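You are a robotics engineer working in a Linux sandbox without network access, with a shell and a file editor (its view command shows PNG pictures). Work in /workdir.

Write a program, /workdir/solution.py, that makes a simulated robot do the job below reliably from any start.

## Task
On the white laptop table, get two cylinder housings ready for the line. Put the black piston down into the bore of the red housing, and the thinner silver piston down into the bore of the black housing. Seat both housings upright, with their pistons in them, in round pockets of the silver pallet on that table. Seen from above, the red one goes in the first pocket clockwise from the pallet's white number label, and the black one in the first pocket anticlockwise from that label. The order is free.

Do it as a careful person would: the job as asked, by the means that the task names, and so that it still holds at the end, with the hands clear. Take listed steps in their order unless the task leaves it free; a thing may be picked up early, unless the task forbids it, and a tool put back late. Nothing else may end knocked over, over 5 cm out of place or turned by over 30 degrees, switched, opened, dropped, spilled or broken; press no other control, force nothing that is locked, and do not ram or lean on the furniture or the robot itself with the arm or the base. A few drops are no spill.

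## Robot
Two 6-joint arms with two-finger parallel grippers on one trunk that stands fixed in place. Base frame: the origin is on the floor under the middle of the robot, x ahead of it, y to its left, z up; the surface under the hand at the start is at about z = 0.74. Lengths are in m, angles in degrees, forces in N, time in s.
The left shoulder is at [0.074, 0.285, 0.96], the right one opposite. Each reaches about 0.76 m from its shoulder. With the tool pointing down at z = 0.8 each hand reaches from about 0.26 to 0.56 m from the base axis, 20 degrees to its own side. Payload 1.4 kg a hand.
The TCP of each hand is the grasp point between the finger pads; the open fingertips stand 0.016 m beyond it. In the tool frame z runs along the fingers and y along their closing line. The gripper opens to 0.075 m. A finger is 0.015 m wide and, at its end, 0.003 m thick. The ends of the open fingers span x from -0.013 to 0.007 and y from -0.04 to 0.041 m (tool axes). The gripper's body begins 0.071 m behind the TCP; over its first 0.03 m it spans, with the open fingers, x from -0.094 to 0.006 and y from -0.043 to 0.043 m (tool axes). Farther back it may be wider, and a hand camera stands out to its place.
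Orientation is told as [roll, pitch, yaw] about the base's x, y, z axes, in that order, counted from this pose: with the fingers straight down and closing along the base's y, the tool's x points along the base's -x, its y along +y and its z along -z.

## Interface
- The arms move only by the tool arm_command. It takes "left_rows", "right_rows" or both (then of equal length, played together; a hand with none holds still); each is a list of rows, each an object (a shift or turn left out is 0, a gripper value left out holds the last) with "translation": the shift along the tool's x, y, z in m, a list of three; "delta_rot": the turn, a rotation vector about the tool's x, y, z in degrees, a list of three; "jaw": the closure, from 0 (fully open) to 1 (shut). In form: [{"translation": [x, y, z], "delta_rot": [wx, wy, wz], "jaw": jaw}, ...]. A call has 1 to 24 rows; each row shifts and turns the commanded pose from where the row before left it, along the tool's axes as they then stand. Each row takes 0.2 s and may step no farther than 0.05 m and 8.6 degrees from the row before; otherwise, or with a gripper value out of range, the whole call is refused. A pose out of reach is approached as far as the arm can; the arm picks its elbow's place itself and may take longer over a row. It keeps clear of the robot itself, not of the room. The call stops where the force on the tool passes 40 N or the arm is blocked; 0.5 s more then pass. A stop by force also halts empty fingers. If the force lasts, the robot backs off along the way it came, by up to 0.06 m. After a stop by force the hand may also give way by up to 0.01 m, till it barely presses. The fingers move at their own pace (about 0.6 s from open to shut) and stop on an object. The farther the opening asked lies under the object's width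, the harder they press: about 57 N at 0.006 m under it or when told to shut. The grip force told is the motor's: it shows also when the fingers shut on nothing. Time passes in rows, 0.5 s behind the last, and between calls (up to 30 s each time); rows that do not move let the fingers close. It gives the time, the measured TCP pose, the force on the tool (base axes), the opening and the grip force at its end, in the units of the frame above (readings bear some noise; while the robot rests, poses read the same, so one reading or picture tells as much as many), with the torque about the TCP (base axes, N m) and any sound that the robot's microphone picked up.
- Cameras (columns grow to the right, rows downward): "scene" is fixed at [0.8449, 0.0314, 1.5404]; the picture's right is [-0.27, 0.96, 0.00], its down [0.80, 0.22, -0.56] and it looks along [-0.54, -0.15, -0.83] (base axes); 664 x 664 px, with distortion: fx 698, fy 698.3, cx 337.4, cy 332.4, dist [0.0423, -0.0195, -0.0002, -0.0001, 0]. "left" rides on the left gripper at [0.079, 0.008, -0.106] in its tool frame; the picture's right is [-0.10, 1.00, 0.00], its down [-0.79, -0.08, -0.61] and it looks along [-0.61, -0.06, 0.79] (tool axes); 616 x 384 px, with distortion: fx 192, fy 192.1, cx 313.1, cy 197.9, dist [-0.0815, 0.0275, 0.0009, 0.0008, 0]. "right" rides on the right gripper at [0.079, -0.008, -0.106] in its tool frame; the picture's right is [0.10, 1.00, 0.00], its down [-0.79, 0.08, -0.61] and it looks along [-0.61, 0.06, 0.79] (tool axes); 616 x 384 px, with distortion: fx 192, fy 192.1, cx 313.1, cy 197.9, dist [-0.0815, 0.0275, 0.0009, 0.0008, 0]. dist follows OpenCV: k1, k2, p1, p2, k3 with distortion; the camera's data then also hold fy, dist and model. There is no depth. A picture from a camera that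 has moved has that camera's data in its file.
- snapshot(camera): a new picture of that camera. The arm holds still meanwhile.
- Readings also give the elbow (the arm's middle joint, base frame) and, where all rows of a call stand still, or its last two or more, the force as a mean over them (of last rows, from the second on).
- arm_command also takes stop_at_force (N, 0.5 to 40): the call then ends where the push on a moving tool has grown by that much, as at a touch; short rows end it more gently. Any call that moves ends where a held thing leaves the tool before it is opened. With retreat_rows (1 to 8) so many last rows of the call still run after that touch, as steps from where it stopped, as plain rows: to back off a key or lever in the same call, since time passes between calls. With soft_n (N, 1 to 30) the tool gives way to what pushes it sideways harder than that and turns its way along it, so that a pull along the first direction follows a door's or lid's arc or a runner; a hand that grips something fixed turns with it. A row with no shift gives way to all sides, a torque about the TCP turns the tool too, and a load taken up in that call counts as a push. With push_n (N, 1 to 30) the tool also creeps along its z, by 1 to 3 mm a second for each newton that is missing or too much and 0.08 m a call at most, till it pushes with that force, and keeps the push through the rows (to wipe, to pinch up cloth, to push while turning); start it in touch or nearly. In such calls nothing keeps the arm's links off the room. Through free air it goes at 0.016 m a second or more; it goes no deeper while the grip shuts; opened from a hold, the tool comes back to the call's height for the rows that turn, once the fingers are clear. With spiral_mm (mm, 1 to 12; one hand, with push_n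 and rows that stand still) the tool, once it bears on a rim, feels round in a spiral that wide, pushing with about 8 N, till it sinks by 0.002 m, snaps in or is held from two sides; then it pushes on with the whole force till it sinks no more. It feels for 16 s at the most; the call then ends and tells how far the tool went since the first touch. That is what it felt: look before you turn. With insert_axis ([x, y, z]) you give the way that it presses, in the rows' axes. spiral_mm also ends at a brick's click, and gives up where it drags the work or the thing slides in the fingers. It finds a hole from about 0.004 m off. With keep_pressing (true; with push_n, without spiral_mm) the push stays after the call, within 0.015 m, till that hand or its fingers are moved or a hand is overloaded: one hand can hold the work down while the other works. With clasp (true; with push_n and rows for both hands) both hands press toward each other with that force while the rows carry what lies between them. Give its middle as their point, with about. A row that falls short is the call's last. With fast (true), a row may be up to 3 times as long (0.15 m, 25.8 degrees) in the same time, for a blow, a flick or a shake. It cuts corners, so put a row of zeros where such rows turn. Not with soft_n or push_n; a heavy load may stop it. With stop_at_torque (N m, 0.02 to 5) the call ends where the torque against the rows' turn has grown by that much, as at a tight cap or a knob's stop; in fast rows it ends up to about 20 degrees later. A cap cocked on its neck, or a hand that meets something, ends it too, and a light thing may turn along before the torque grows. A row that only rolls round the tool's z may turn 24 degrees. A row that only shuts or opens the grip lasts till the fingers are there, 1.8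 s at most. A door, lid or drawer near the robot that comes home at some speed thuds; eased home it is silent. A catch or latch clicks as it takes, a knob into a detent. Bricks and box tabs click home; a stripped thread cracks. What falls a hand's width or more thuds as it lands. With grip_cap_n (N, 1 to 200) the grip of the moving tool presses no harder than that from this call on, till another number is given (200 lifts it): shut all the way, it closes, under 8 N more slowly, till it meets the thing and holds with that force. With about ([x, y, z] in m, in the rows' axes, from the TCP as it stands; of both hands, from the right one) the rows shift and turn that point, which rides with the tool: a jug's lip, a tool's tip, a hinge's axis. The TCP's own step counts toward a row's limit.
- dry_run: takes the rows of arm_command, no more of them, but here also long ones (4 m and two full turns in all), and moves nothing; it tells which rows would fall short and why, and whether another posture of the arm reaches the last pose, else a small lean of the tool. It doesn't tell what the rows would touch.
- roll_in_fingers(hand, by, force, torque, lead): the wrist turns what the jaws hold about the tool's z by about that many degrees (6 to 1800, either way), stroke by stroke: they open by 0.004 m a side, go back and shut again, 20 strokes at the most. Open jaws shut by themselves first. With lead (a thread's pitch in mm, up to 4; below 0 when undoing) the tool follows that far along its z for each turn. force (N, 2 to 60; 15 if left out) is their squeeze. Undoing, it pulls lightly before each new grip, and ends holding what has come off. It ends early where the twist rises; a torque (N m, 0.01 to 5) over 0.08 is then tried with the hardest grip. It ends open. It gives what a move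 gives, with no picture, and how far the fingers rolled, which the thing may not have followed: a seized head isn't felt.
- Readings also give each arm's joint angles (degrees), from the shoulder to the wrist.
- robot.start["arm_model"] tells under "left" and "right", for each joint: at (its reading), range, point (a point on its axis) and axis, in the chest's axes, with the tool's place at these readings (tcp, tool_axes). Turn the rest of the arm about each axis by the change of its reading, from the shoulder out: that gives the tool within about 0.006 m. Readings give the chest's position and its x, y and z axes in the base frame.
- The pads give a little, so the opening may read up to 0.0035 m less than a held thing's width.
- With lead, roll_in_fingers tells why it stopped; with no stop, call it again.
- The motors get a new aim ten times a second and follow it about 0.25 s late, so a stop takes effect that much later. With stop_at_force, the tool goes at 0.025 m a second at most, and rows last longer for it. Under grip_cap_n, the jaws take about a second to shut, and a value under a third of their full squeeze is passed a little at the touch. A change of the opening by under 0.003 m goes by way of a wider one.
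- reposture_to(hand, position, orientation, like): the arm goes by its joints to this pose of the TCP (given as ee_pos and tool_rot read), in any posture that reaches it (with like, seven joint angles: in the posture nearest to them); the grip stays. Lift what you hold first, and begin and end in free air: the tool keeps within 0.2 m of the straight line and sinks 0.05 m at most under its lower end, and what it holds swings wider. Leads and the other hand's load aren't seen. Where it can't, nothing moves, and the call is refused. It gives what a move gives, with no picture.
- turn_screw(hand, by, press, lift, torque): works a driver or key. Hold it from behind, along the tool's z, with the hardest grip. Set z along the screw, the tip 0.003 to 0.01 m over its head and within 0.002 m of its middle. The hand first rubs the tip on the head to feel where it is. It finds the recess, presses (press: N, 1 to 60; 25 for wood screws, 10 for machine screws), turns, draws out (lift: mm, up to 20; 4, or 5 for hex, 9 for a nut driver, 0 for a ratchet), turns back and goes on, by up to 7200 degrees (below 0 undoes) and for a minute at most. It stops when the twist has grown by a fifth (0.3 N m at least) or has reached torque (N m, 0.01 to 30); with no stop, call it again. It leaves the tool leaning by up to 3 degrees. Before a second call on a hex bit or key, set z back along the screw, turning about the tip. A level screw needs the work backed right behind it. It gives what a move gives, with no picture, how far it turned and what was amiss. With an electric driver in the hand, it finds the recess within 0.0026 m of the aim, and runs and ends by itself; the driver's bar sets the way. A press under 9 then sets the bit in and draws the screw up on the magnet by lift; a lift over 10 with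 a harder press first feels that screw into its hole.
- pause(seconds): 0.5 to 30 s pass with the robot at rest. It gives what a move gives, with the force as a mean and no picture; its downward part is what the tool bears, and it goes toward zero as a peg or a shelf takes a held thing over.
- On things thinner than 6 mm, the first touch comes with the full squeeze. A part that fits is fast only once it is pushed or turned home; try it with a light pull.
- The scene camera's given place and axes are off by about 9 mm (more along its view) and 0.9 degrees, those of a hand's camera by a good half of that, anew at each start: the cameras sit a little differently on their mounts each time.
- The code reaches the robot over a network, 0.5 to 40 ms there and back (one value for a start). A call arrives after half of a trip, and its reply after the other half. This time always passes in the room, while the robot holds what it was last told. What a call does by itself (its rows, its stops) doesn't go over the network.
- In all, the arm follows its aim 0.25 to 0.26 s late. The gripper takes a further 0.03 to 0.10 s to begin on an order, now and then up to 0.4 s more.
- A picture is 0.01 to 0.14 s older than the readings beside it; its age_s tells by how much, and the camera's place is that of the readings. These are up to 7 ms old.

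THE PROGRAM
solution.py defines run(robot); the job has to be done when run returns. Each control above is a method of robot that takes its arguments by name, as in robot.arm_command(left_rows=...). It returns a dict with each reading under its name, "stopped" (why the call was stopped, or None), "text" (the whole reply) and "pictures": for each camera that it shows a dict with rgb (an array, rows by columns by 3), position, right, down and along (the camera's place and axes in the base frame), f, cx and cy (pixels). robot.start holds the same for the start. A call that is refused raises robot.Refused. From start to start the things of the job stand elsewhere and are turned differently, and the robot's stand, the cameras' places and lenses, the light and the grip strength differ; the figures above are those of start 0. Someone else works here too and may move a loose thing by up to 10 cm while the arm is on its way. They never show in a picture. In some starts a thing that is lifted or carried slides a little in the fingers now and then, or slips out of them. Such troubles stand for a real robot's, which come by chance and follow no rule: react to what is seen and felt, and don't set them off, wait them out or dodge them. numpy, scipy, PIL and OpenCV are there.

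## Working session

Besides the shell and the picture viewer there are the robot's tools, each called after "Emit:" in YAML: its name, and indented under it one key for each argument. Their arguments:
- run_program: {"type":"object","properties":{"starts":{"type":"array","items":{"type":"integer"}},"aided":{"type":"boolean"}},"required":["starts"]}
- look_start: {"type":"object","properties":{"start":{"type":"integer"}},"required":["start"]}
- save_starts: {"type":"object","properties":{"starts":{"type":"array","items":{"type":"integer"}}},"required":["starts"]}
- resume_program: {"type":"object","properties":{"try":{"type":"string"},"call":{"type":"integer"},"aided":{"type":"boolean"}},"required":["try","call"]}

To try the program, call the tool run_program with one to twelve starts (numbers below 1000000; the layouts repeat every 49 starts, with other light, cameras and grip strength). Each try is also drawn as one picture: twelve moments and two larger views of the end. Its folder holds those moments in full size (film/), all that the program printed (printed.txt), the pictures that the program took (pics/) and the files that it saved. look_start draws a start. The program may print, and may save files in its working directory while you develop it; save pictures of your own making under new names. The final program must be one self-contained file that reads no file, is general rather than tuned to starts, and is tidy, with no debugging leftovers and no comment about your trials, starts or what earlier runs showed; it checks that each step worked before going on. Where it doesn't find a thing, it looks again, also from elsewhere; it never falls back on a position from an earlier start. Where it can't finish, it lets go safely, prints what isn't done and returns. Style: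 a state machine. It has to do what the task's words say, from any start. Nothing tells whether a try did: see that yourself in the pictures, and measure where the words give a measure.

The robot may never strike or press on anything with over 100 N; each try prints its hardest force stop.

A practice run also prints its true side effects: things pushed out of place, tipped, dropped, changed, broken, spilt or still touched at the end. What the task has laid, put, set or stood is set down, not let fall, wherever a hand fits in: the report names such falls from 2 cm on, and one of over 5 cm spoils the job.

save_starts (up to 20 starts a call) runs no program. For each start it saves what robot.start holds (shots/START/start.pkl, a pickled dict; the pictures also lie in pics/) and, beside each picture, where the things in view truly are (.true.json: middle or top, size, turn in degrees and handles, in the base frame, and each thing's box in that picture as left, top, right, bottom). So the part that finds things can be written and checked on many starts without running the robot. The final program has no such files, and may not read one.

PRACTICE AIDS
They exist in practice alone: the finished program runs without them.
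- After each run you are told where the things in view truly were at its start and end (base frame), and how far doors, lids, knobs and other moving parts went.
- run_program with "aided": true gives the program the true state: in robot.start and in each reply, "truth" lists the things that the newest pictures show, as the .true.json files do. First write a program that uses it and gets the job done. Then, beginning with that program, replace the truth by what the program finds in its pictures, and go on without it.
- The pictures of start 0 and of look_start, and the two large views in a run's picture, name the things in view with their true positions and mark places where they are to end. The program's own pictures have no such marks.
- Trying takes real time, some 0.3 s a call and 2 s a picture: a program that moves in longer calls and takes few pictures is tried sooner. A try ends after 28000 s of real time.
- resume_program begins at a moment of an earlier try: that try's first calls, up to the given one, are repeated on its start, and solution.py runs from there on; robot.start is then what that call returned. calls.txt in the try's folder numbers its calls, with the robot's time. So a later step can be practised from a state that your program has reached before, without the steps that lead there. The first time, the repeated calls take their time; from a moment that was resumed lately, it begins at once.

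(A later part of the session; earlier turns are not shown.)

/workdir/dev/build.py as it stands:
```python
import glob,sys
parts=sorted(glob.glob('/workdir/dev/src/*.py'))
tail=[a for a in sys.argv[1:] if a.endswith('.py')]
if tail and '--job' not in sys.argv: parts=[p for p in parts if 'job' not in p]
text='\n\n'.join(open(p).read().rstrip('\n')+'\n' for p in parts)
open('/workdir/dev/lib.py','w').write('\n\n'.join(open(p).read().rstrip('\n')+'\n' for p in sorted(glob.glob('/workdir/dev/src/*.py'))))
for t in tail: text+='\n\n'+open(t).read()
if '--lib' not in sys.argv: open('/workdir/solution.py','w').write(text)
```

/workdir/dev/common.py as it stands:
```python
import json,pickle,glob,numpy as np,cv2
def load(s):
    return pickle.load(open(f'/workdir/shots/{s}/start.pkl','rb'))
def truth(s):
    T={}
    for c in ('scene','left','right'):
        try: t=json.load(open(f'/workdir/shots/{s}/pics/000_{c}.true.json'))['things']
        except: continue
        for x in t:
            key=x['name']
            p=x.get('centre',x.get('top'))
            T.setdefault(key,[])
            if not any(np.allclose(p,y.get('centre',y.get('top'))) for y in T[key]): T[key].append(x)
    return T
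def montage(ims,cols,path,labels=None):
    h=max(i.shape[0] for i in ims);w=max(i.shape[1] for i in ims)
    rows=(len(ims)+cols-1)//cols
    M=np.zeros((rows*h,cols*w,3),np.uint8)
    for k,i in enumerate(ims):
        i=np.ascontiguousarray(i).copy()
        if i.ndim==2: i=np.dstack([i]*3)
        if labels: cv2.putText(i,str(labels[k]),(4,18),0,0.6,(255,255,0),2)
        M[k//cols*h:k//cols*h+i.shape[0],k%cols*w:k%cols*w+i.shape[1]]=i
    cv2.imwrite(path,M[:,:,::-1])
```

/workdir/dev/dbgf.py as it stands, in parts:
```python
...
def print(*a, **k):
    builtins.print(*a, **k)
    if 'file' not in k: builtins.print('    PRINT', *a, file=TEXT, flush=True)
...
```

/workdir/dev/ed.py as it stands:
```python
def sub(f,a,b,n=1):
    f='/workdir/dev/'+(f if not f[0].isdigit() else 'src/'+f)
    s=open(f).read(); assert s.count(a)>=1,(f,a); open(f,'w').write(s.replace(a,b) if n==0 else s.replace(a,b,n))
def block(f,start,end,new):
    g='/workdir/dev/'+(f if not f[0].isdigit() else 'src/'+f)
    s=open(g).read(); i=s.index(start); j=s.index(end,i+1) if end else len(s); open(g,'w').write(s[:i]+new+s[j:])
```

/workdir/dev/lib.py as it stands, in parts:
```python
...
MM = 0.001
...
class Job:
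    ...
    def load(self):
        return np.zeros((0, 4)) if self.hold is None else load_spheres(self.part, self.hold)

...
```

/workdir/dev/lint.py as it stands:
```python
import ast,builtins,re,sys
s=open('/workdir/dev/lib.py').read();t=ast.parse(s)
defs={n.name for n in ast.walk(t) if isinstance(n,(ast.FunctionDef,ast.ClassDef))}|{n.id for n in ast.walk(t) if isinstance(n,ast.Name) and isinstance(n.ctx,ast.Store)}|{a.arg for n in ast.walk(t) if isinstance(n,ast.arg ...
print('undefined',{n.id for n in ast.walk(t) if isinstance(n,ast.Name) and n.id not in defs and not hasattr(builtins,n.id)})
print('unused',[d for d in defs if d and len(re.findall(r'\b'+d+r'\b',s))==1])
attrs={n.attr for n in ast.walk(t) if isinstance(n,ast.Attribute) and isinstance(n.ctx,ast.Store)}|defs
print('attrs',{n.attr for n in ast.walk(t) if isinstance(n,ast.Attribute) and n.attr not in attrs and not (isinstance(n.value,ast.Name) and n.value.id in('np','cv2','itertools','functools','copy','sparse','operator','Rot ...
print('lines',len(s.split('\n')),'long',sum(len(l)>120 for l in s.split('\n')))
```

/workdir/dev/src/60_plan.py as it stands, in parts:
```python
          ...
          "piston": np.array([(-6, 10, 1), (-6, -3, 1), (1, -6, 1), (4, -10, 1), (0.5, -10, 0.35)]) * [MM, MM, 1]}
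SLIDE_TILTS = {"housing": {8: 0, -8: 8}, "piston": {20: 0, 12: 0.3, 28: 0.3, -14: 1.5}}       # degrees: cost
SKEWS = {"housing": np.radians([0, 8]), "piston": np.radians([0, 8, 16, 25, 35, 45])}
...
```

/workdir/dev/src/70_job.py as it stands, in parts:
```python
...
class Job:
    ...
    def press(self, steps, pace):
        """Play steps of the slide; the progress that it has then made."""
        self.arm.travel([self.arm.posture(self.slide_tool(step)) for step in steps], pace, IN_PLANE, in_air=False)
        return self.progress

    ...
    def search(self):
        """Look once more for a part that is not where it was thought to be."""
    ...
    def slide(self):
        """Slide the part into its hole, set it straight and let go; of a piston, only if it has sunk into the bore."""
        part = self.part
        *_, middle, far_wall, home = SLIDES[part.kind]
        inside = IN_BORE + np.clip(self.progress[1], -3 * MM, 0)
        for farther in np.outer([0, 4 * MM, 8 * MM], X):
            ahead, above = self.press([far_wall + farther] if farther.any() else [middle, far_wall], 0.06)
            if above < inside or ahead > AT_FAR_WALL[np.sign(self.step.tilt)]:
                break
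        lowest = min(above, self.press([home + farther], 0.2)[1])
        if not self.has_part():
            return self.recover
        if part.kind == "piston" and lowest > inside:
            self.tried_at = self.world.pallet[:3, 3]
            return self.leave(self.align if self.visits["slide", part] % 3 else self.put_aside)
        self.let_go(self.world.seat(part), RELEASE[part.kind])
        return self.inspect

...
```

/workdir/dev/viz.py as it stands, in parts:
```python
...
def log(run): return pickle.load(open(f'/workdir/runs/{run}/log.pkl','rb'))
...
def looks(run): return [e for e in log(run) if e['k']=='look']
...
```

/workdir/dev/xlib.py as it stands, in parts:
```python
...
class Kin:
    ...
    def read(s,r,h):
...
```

View /tmp/a.png

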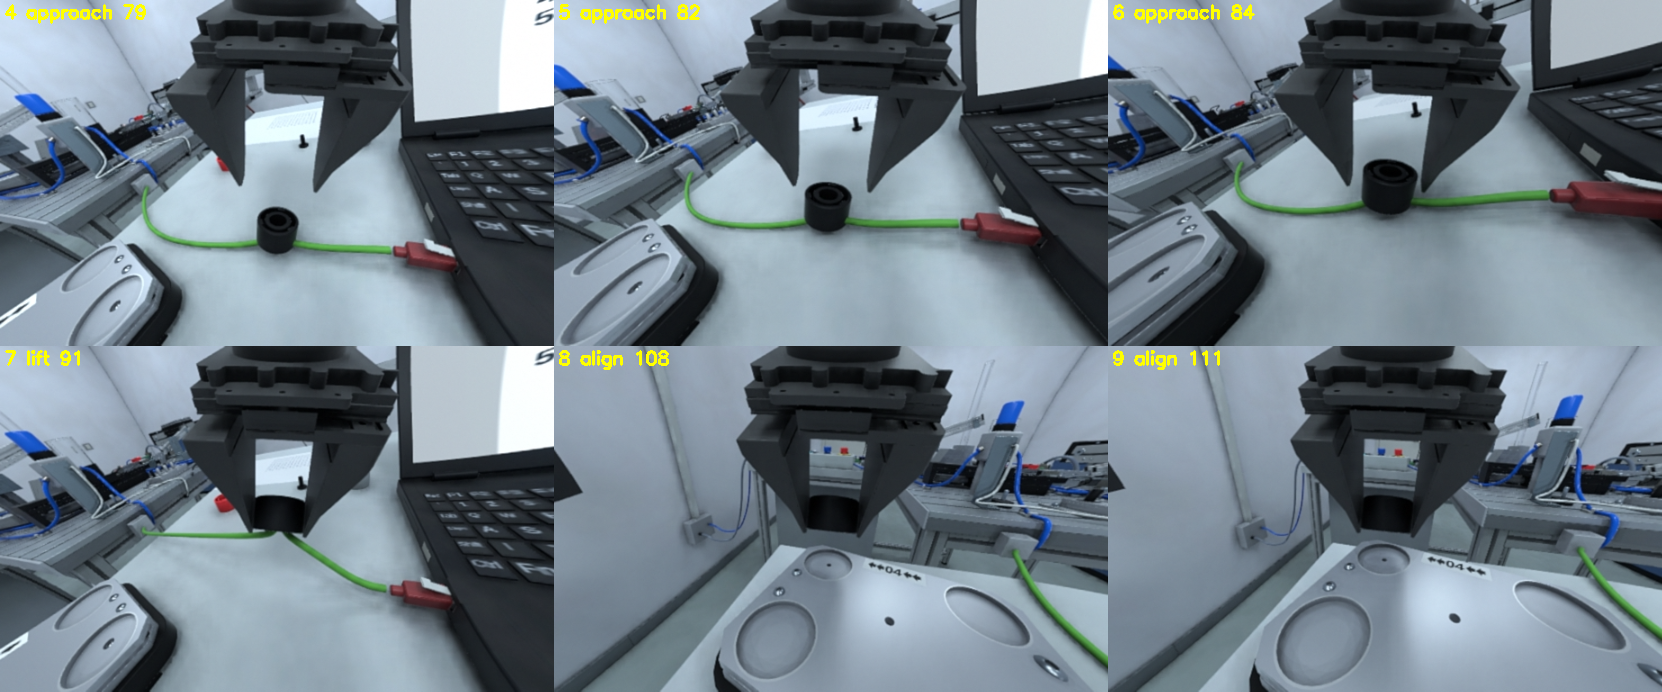

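```bash
cd /workdir/dev; cat > /tmp/v.py <<'EOF'
from viz import *
import glob,os
ims=[];lab=[]
for p in sorted(glob.glob('/workdir/runs/0[123][0-9]_*/log.pkl')):
    run=p.split('/')[-2];s=int(run.split('start')[1])
    if s%49 not in (1,5,31,44,36) or int(run[:3])<17: continue
    try: L=looks(run)
    except Exception as x: print(run,x); continue
    for e in L:
        if e['state']=='lift' and e['part']=='black housing':
            ims.append(cv2.resize(e['rgb'][::-1,::-1][130:300,190:400],None,fx=1.4,fy=1.4));lab.append(run);break
montage(ims,5,'/tmp/a.png',lab)
EOF
PYTHONPATH=.:$PYTHONPATH python /tmp/v.py
```

```text
(no output)
```

View /tmp/a.png

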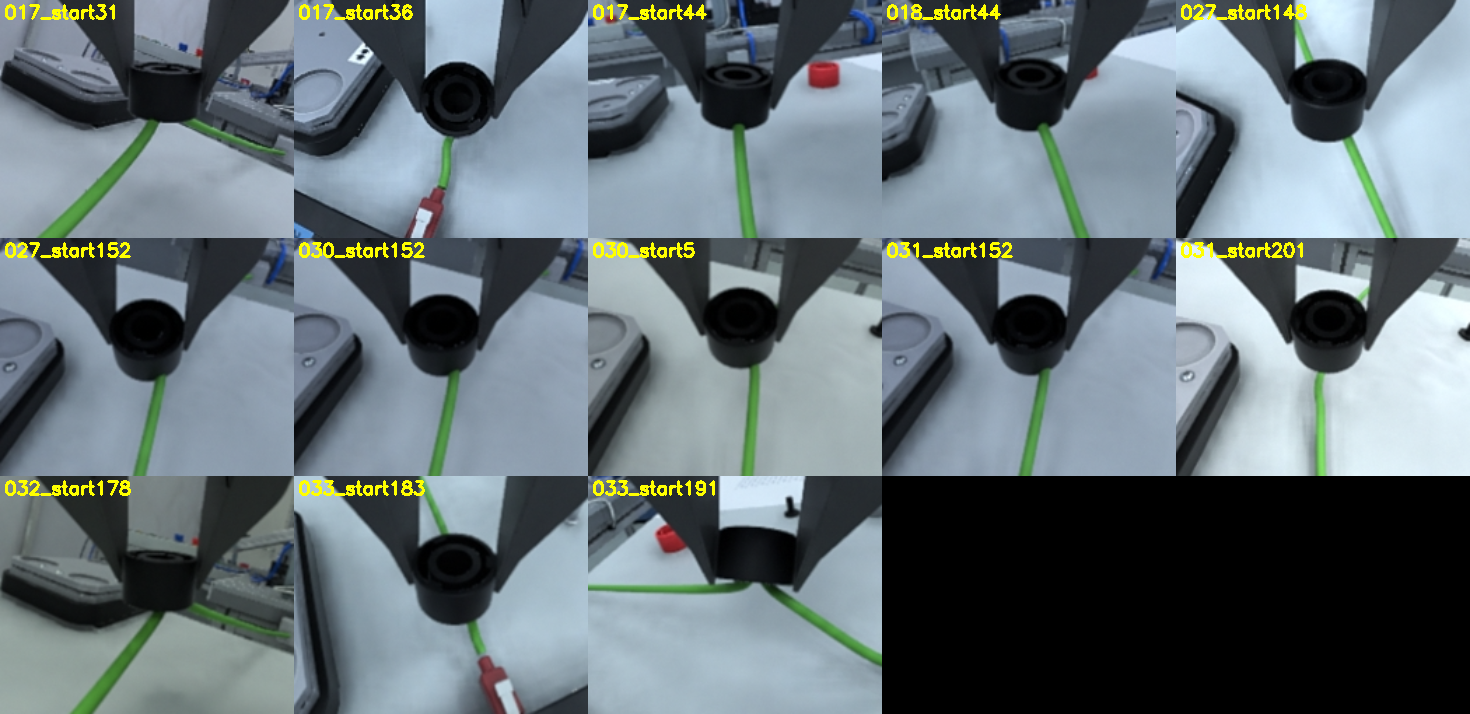

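```bash
cd /workdir/dev; cat > /tmp/v.py <<'EOF'
from viz import *
import glob,os,pickle
for run in '017_start31 017_start44 018_start44 032_start178 033_start191 033_start183 027_start148 031_start201'.split():
    LOG=pickle.load(open(f'/workdir/runs/{run}/log.pkl','rb'))
    t0=[e['t'] for e in LOG if e['k']=='look' and e['state']=='lift' and e['part']=='black housing'][0]
    print(run,t0);last={}
    for e in LOG:
        if e['k']=='cmd' and t0-3<e['t']<t0+20 and e['state'] in('lift','carry','put_aside'): print('  ',e['call'],e['state'],e['rows'],e['t'],e['f'],e['pos'],e['w'])
        if e['k']=='look' and e['truth']:
            for t in e['truth']:
                if t['name'] in('network plug','laptop','laptop lid'):
                    c=np.round(t['centre'],3).tolist()
                    if last.get(t['name'])!=c: print('    ',e['t'],t['name'],c,t.get('now'))
                    last[t['name']]=c
EOF
PYTHONPATH=.:$PYTHONPATH python /tmp/v.py
```

```text
017_start31 89.2
     6.4 laptop lid [0.394, -0.588, 0.869] 125.2
     6.4 laptop [0.263, -0.448, 0.752] None
     6.4 network plug [0.379, -0.285, 0.754] None
   29 lift 4 89.2 [5.4, -0.3, -3.9] [0.486, -0.1559, 0.8118] 0.0389
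   31 carry 13 92.8 [-12.4, -8.0, -0.3] [0.5288, 0.0427, 0.8309] 0.0389
     122.7 laptop lid [0.394, -0.589, 0.868] 125.3
017_start44 79.0
     6.0 laptop lid [0.323, -0.518, 0.869] 125.1
     6.0 laptop [0.192, -0.378, 0.752] None
     6.0 network plug [0.309, -0.214, 0.754] None
   25 lift 5 79.0 [0.3, -0.2, -6.3] [0.3941, -0.1482, 0.8099] 0.0394
   27 carry 15 82.9 [-8.2, -10.9, -1.4] [0.3914, 0.1257, 0.8374] 0.0393
     152.7 laptop lid [0.323, -0.518, 0.868] 125.2
018_start44 83.6
     6.0 laptop lid [0.323, -0.518, 0.869] 125.1
     6.0 laptop [0.192, -0.378, 0.752] None
     6.0 network plug [0.309, -0.214, 0.754] None
   25 lift 3 82.4 [1.5, 2.2, -4.8] [0.3976, -0.1413, 0.7936] 0.039
   26 lift 3 83.6 [-2.1, 0.1, -4.9] [0.3909, -0.1477, 0.8191] 0.039
   28 carry 16 87.9 [-2.7, -3.5, -0.7] [0.401, 0.1339, 0.8379] 0.0389
     215.4 laptop lid [0.323, -0.518, 0.868] 125.3
032_start178 98.4
     7.9 laptop lid [0.394, -0.588, 0.869] 125.2
     7.9 laptop [0.263, -0.448, 0.752] None
     7.9 network plug [0.379, -0.285, 0.754] None
   32 lift 3 97.3 [1.4, -1.1, -2.9] [0.4861, -0.1591, 0.7918] 0.0391
   33 lift 3 98.4 [1.1, -0.5, -5.2] [0.4818, -0.1617, 0.8193] 0.0391
   35 carry 14 102.3 [-5.5, -4.1, -0.8] [0.532, 0.0399, 0.8406] 0.0391
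     131.8 laptop lid [0.394, -0.589, 0.868] 125.3
033_start191 90.9
     7.2 laptop lid [0.323, -0.518, 0.869] 125.1
     7.2 laptop [0.192, -0.378, 0.752] None
     7.2 network plug [0.309, -0.214, 0.754] None
   29 lift 3 89.8 [2.6, 2.2, -3.9] [0.3966, -0.1406, 0.7952] 0.0389
   30 lift 3 90.9 [0.8, 2.2, -9.0] [0.3882, -0.1489, 0.82] 0.0389
     90.9 laptop lid [0.323, -0.518, 0.868] 125.3
   32 put_aside 12 94.8 [-7.6, 4.6, -2.8] [0.4253, -0.1945, 0.7906] 0.0389
   39 carry 22 106.5 [-3.4, -4.7, -1.4] [0.4043, 0.1319, 0.8428] 0.0389
     108.3 network plug [0.317, -0.218, 0.754] None
     158.2 laptop [0.197, -0.378, 0.752] None
     158.2 laptop lid [0.327, -0.525, 0.865] 128.0
033_start183 72.4
     8.2 laptop lid [0.394, -0.588, 0.869] 125.1
     8.2 laptop [0.263, -0.448, 0.752] None
     8.2 network plug [0.379, -0.285, 0.754] None
   26 lift 3 71.2 [-1.3, 0.5, -9.9] [0.4152, -0.238, 0.7814] 0.0392
   27 lift 3 72.4 [0.3, -1.9, -13.2] [0.4136, -0.2426, 0.811] 0.0393
     72.4 network plug [0.38, -0.285, 0.754] None
     72.4 laptop lid [0.394, -0.589, 0.868] 125.3
   29 carry 8 75.0 [6.2, 3.3, -0.7] [0.4151, -0.0935, 0.8503] 0.0393
     75.9 network plug [0.382, -0.286, 0.754] None
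     75.9 laptop [0.265, -0.449, 0.752] None
     106.2 laptop lid [0.394, -0.59, 0.868] 125.4
027_start148 105.4
     6.0 laptop lid [0.323, -0.518, 0.869] 125.1
     6.0 laptop [0.192, -0.378, 0.752] None
     6.0 network plug [0.309, -0.214, 0.754] None
   57 lift 3 104.3 [3.4, 1.6, -2.0] [0.4315, -0.1048, 0.7985] 0.0394
   58 lift 3 105.4 [3.9, 0.8, -3.3] [0.4293, -0.1148, 0.8247] 0.0394
   60 carry 16 109.6 [-0.9, -2.9, -2.1] [0.2697, 0.0975, 0.8369] 0.0394
   63 carry 12 114.6 [-3.2, -5.5, 0.1] [0.2709, 0.1018, 0.8452] 0.0394
     189.2 laptop lid [0.323, -0.518, 0.868] 125.3
031_start201 71.3
     8.0 laptop lid [0.394, -0.588, 0.869] 125.2
     8.0 laptop [0.263, -0.448, 0.752] None
     8.0 network plug [0.379, -0.285, 0.754] None
   27 lift 3 70.2 [0.5, -0.4, -3.6] [0.4801, -0.1423, 0.801] 0.0393
   28 lift 3 71.3 [-1.6, -1.3, -3.7] [0.4759, -0.143, 0.8286] 0.0393
   30 carry 10 74.2 [-0.7, -1.4, -0.1] [0.3687, -0.1303, 0.842] 0.0393
     100.1 laptop lid [0.394, -0.589, 0.868] 125.3
     211.4 laptop lid [0.332, -0.522, 0.891] 80.8
     358.1 laptop lid [0.395, -0.59, 0.867] 126.7
```

```bash
cd /workdir/dev; cat > /tmp/e.py <<'EOF'
from ed import *
sub('60_plan.py', """{20: 0, 12: 0.3, 28: 0.3, -14: 1.5}}       # degrees""", """{20: 0, 12: 0.3, 28: 0.3, -14: 7}}         # degrees""")
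sub('70_job.py', """        lowest = min(above, self.press([home + farther], 0.2)[1])
""", """        _, at_home = self.press([home + farther], 0.2)
        sunk = min(above, at_home) < inside and at_home < inside + 1.5 * MM
""")
sub('70_job.py', """ and lowest > inside:""", """ and not sunk:""")
EOF
PYTHONPATH=.:$PYTHONPATH python /tmp/e.py; python build.py dbg.py --job; python lint.py | tail -1
cat > q11.py <<'EOF'
import glob,re,numpy as np
for p in sorted(glob.glob('/workdir/runs/0[23][0-9]_*/log.txt')):
    run=p.split('/')[-2]
    if int(run[:3])<21 or run[:3] in('025','026','029'): continue
    B=re.split(r'\n(?= *[\d.]+ c\d+ )',open(p).read())
    st=[b.split()[2] for b in B]
    for i,b in enumerate(B):
        if st[i]=='put_aside':
            m=re.search(r'part (\w+) moved (\[[^\]]*\]) tilt (\d+)','\n'.join(B[i+1:i+6]))
            t=re.search(r'at \[[^\]]*\] tilt (\d+)','\n'.join(B[i+1:i+6]))
            print(run,b.split()[3:5],st[i-1],st[i+1:i+4],t and t[1],m and m.groups())
EOF
python q11.py | tr -d "'" | cut -c1-150
```

```text
lines 2380 long 0
021_start13 [red, housing] carry [choose, approach, grip] 0 (True, [-0.4  1.4  0. ], 0)
021_start15 [red, housing] carry [choose, approach, grip] 0 (True, [2.9 1.6 0. ], 0)
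021_start19 [black, housing] carry [choose, approach, grip] 0 (True, [7.6 0.2 0. ], 0)
021_start23 [red, housing] carry [choose, approach, grip] 0 (True, [-0.8 -0.3  0. ], 0)
021_start47 [red, housing] carry [choose, approach, grip] 0 (True, [5.2 1.  0. ], 0)
022_start33 [black, housing] carry [choose, approach, grip] 0 (True, [1.6 3.  0. ], 0)
023_start41 [red, housing] carry [choose, approach, grip] 0 (True, [ 1.3 -3.1  0. ], 0)
023_start42 [red, housing] carry [choose, approach, grip] 0 (True, [1.4 0.6 0. ], 0)
023_start42 [silver, piston] carry [choose, approach, search] 0 (True, [5.2 1.4 0. ], 0)
023_start47 [silver, piston] carry [choose, approach, grip] 0 (True, [ 6.4 -0.4  0. ], 0)
024_start13 [red, housing] carry [choose, approach, grip] 0 (True, [ 1.9 -1.8  0. ], 0)
024_start19 [black, housing] carry [choose, approach, grip] 0 (True, [11.1  0.1  0. ], 0)
024_start21 [black, housing] carry [choose, approach, grip] 0 (True, [5.5 4.3 0. ], 0)
024_start24 [red, housing] carry [choose, approach, grip] 0 (True, [ 1.8 -0.   0. ], 0)
024_start24 [black, piston] carry [choose, approach, grip] 0 (True, [15.7 -1.3  0. ], 0)
024_start4 [red, housing] carry [recover, search, choose] 0 (True, [0.6 1.1 0. ], 0)
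024_start6 [red, housing] carry [choose, approach, grip] 90 (True, [-0.9  2.1  0.3], 91)
024_start6 [black, housing] carry [choose, approach, grip] 0 (True, [ 2.9 -0.3  0. ], 0)
027_start150 [red, housing] carry [choose, approach, grip] 0 (True, [-0.2  0.9  0. ], 0)
027_start151 [red, housing] carry [choose, approach, grip] 0 (True, [-1.8  0.7  0. ], 0)
028_start161 [red, housing] carry [choose, approach, grip] 0 (True, [ 0.5 -2.   0. ], 0)
028_start163 [red, housing] carry [choose, approach, grip] 0 (True, [ 2.5 -1.7  0. ], 0)
028_start166 [black, housing] carry [choose, approach, grip] 0 (True, [2.6 6.3 0. ], 0)
028_start168 [red, housing] carry [choose, approach, grip] 0 (True, [ 0.9 -1.8  0. ], 0)
030_start152 [silver, piston] give_up [recover, carry, recover] None None
031_start42 [red, housing] carry [choose, approach, grip] 0 (True, [5.6 4.2 0. ], 0)
032_start174 [red, housing] carry [choose, approach, grip] 0 (True, [-3.1 -0.   0. ], 0)
032_start176 [black, housing] carry [choose, approach, grip] 0 (True, [ 8.1 -2.6  0. ], 0)
032_start176 [red, housing] carry [choose, approach, grip] 0 (True, [ 1.3 -0.7  0. ], 0)
032_start178 [black, piston] slide [choose, approach, grip] 0 (True, [-9.7 -5.2  0. ], 0)
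032_start179 [red, housing] carry [choose, approach, grip] 0 (True, [ 1.5 -0.1  0. ], 0)
032_start180 [red, housing] carry [choose, approach, grip] 0 (True, [-2.5  2.6  0. ], 0)
033_start191 [black, housing] carry [recover, recover, carry] None None
033_start191 [red, housing] carry [choose, approach, grip] 0 (True, [4.1 0.8 0. ], 0)
```

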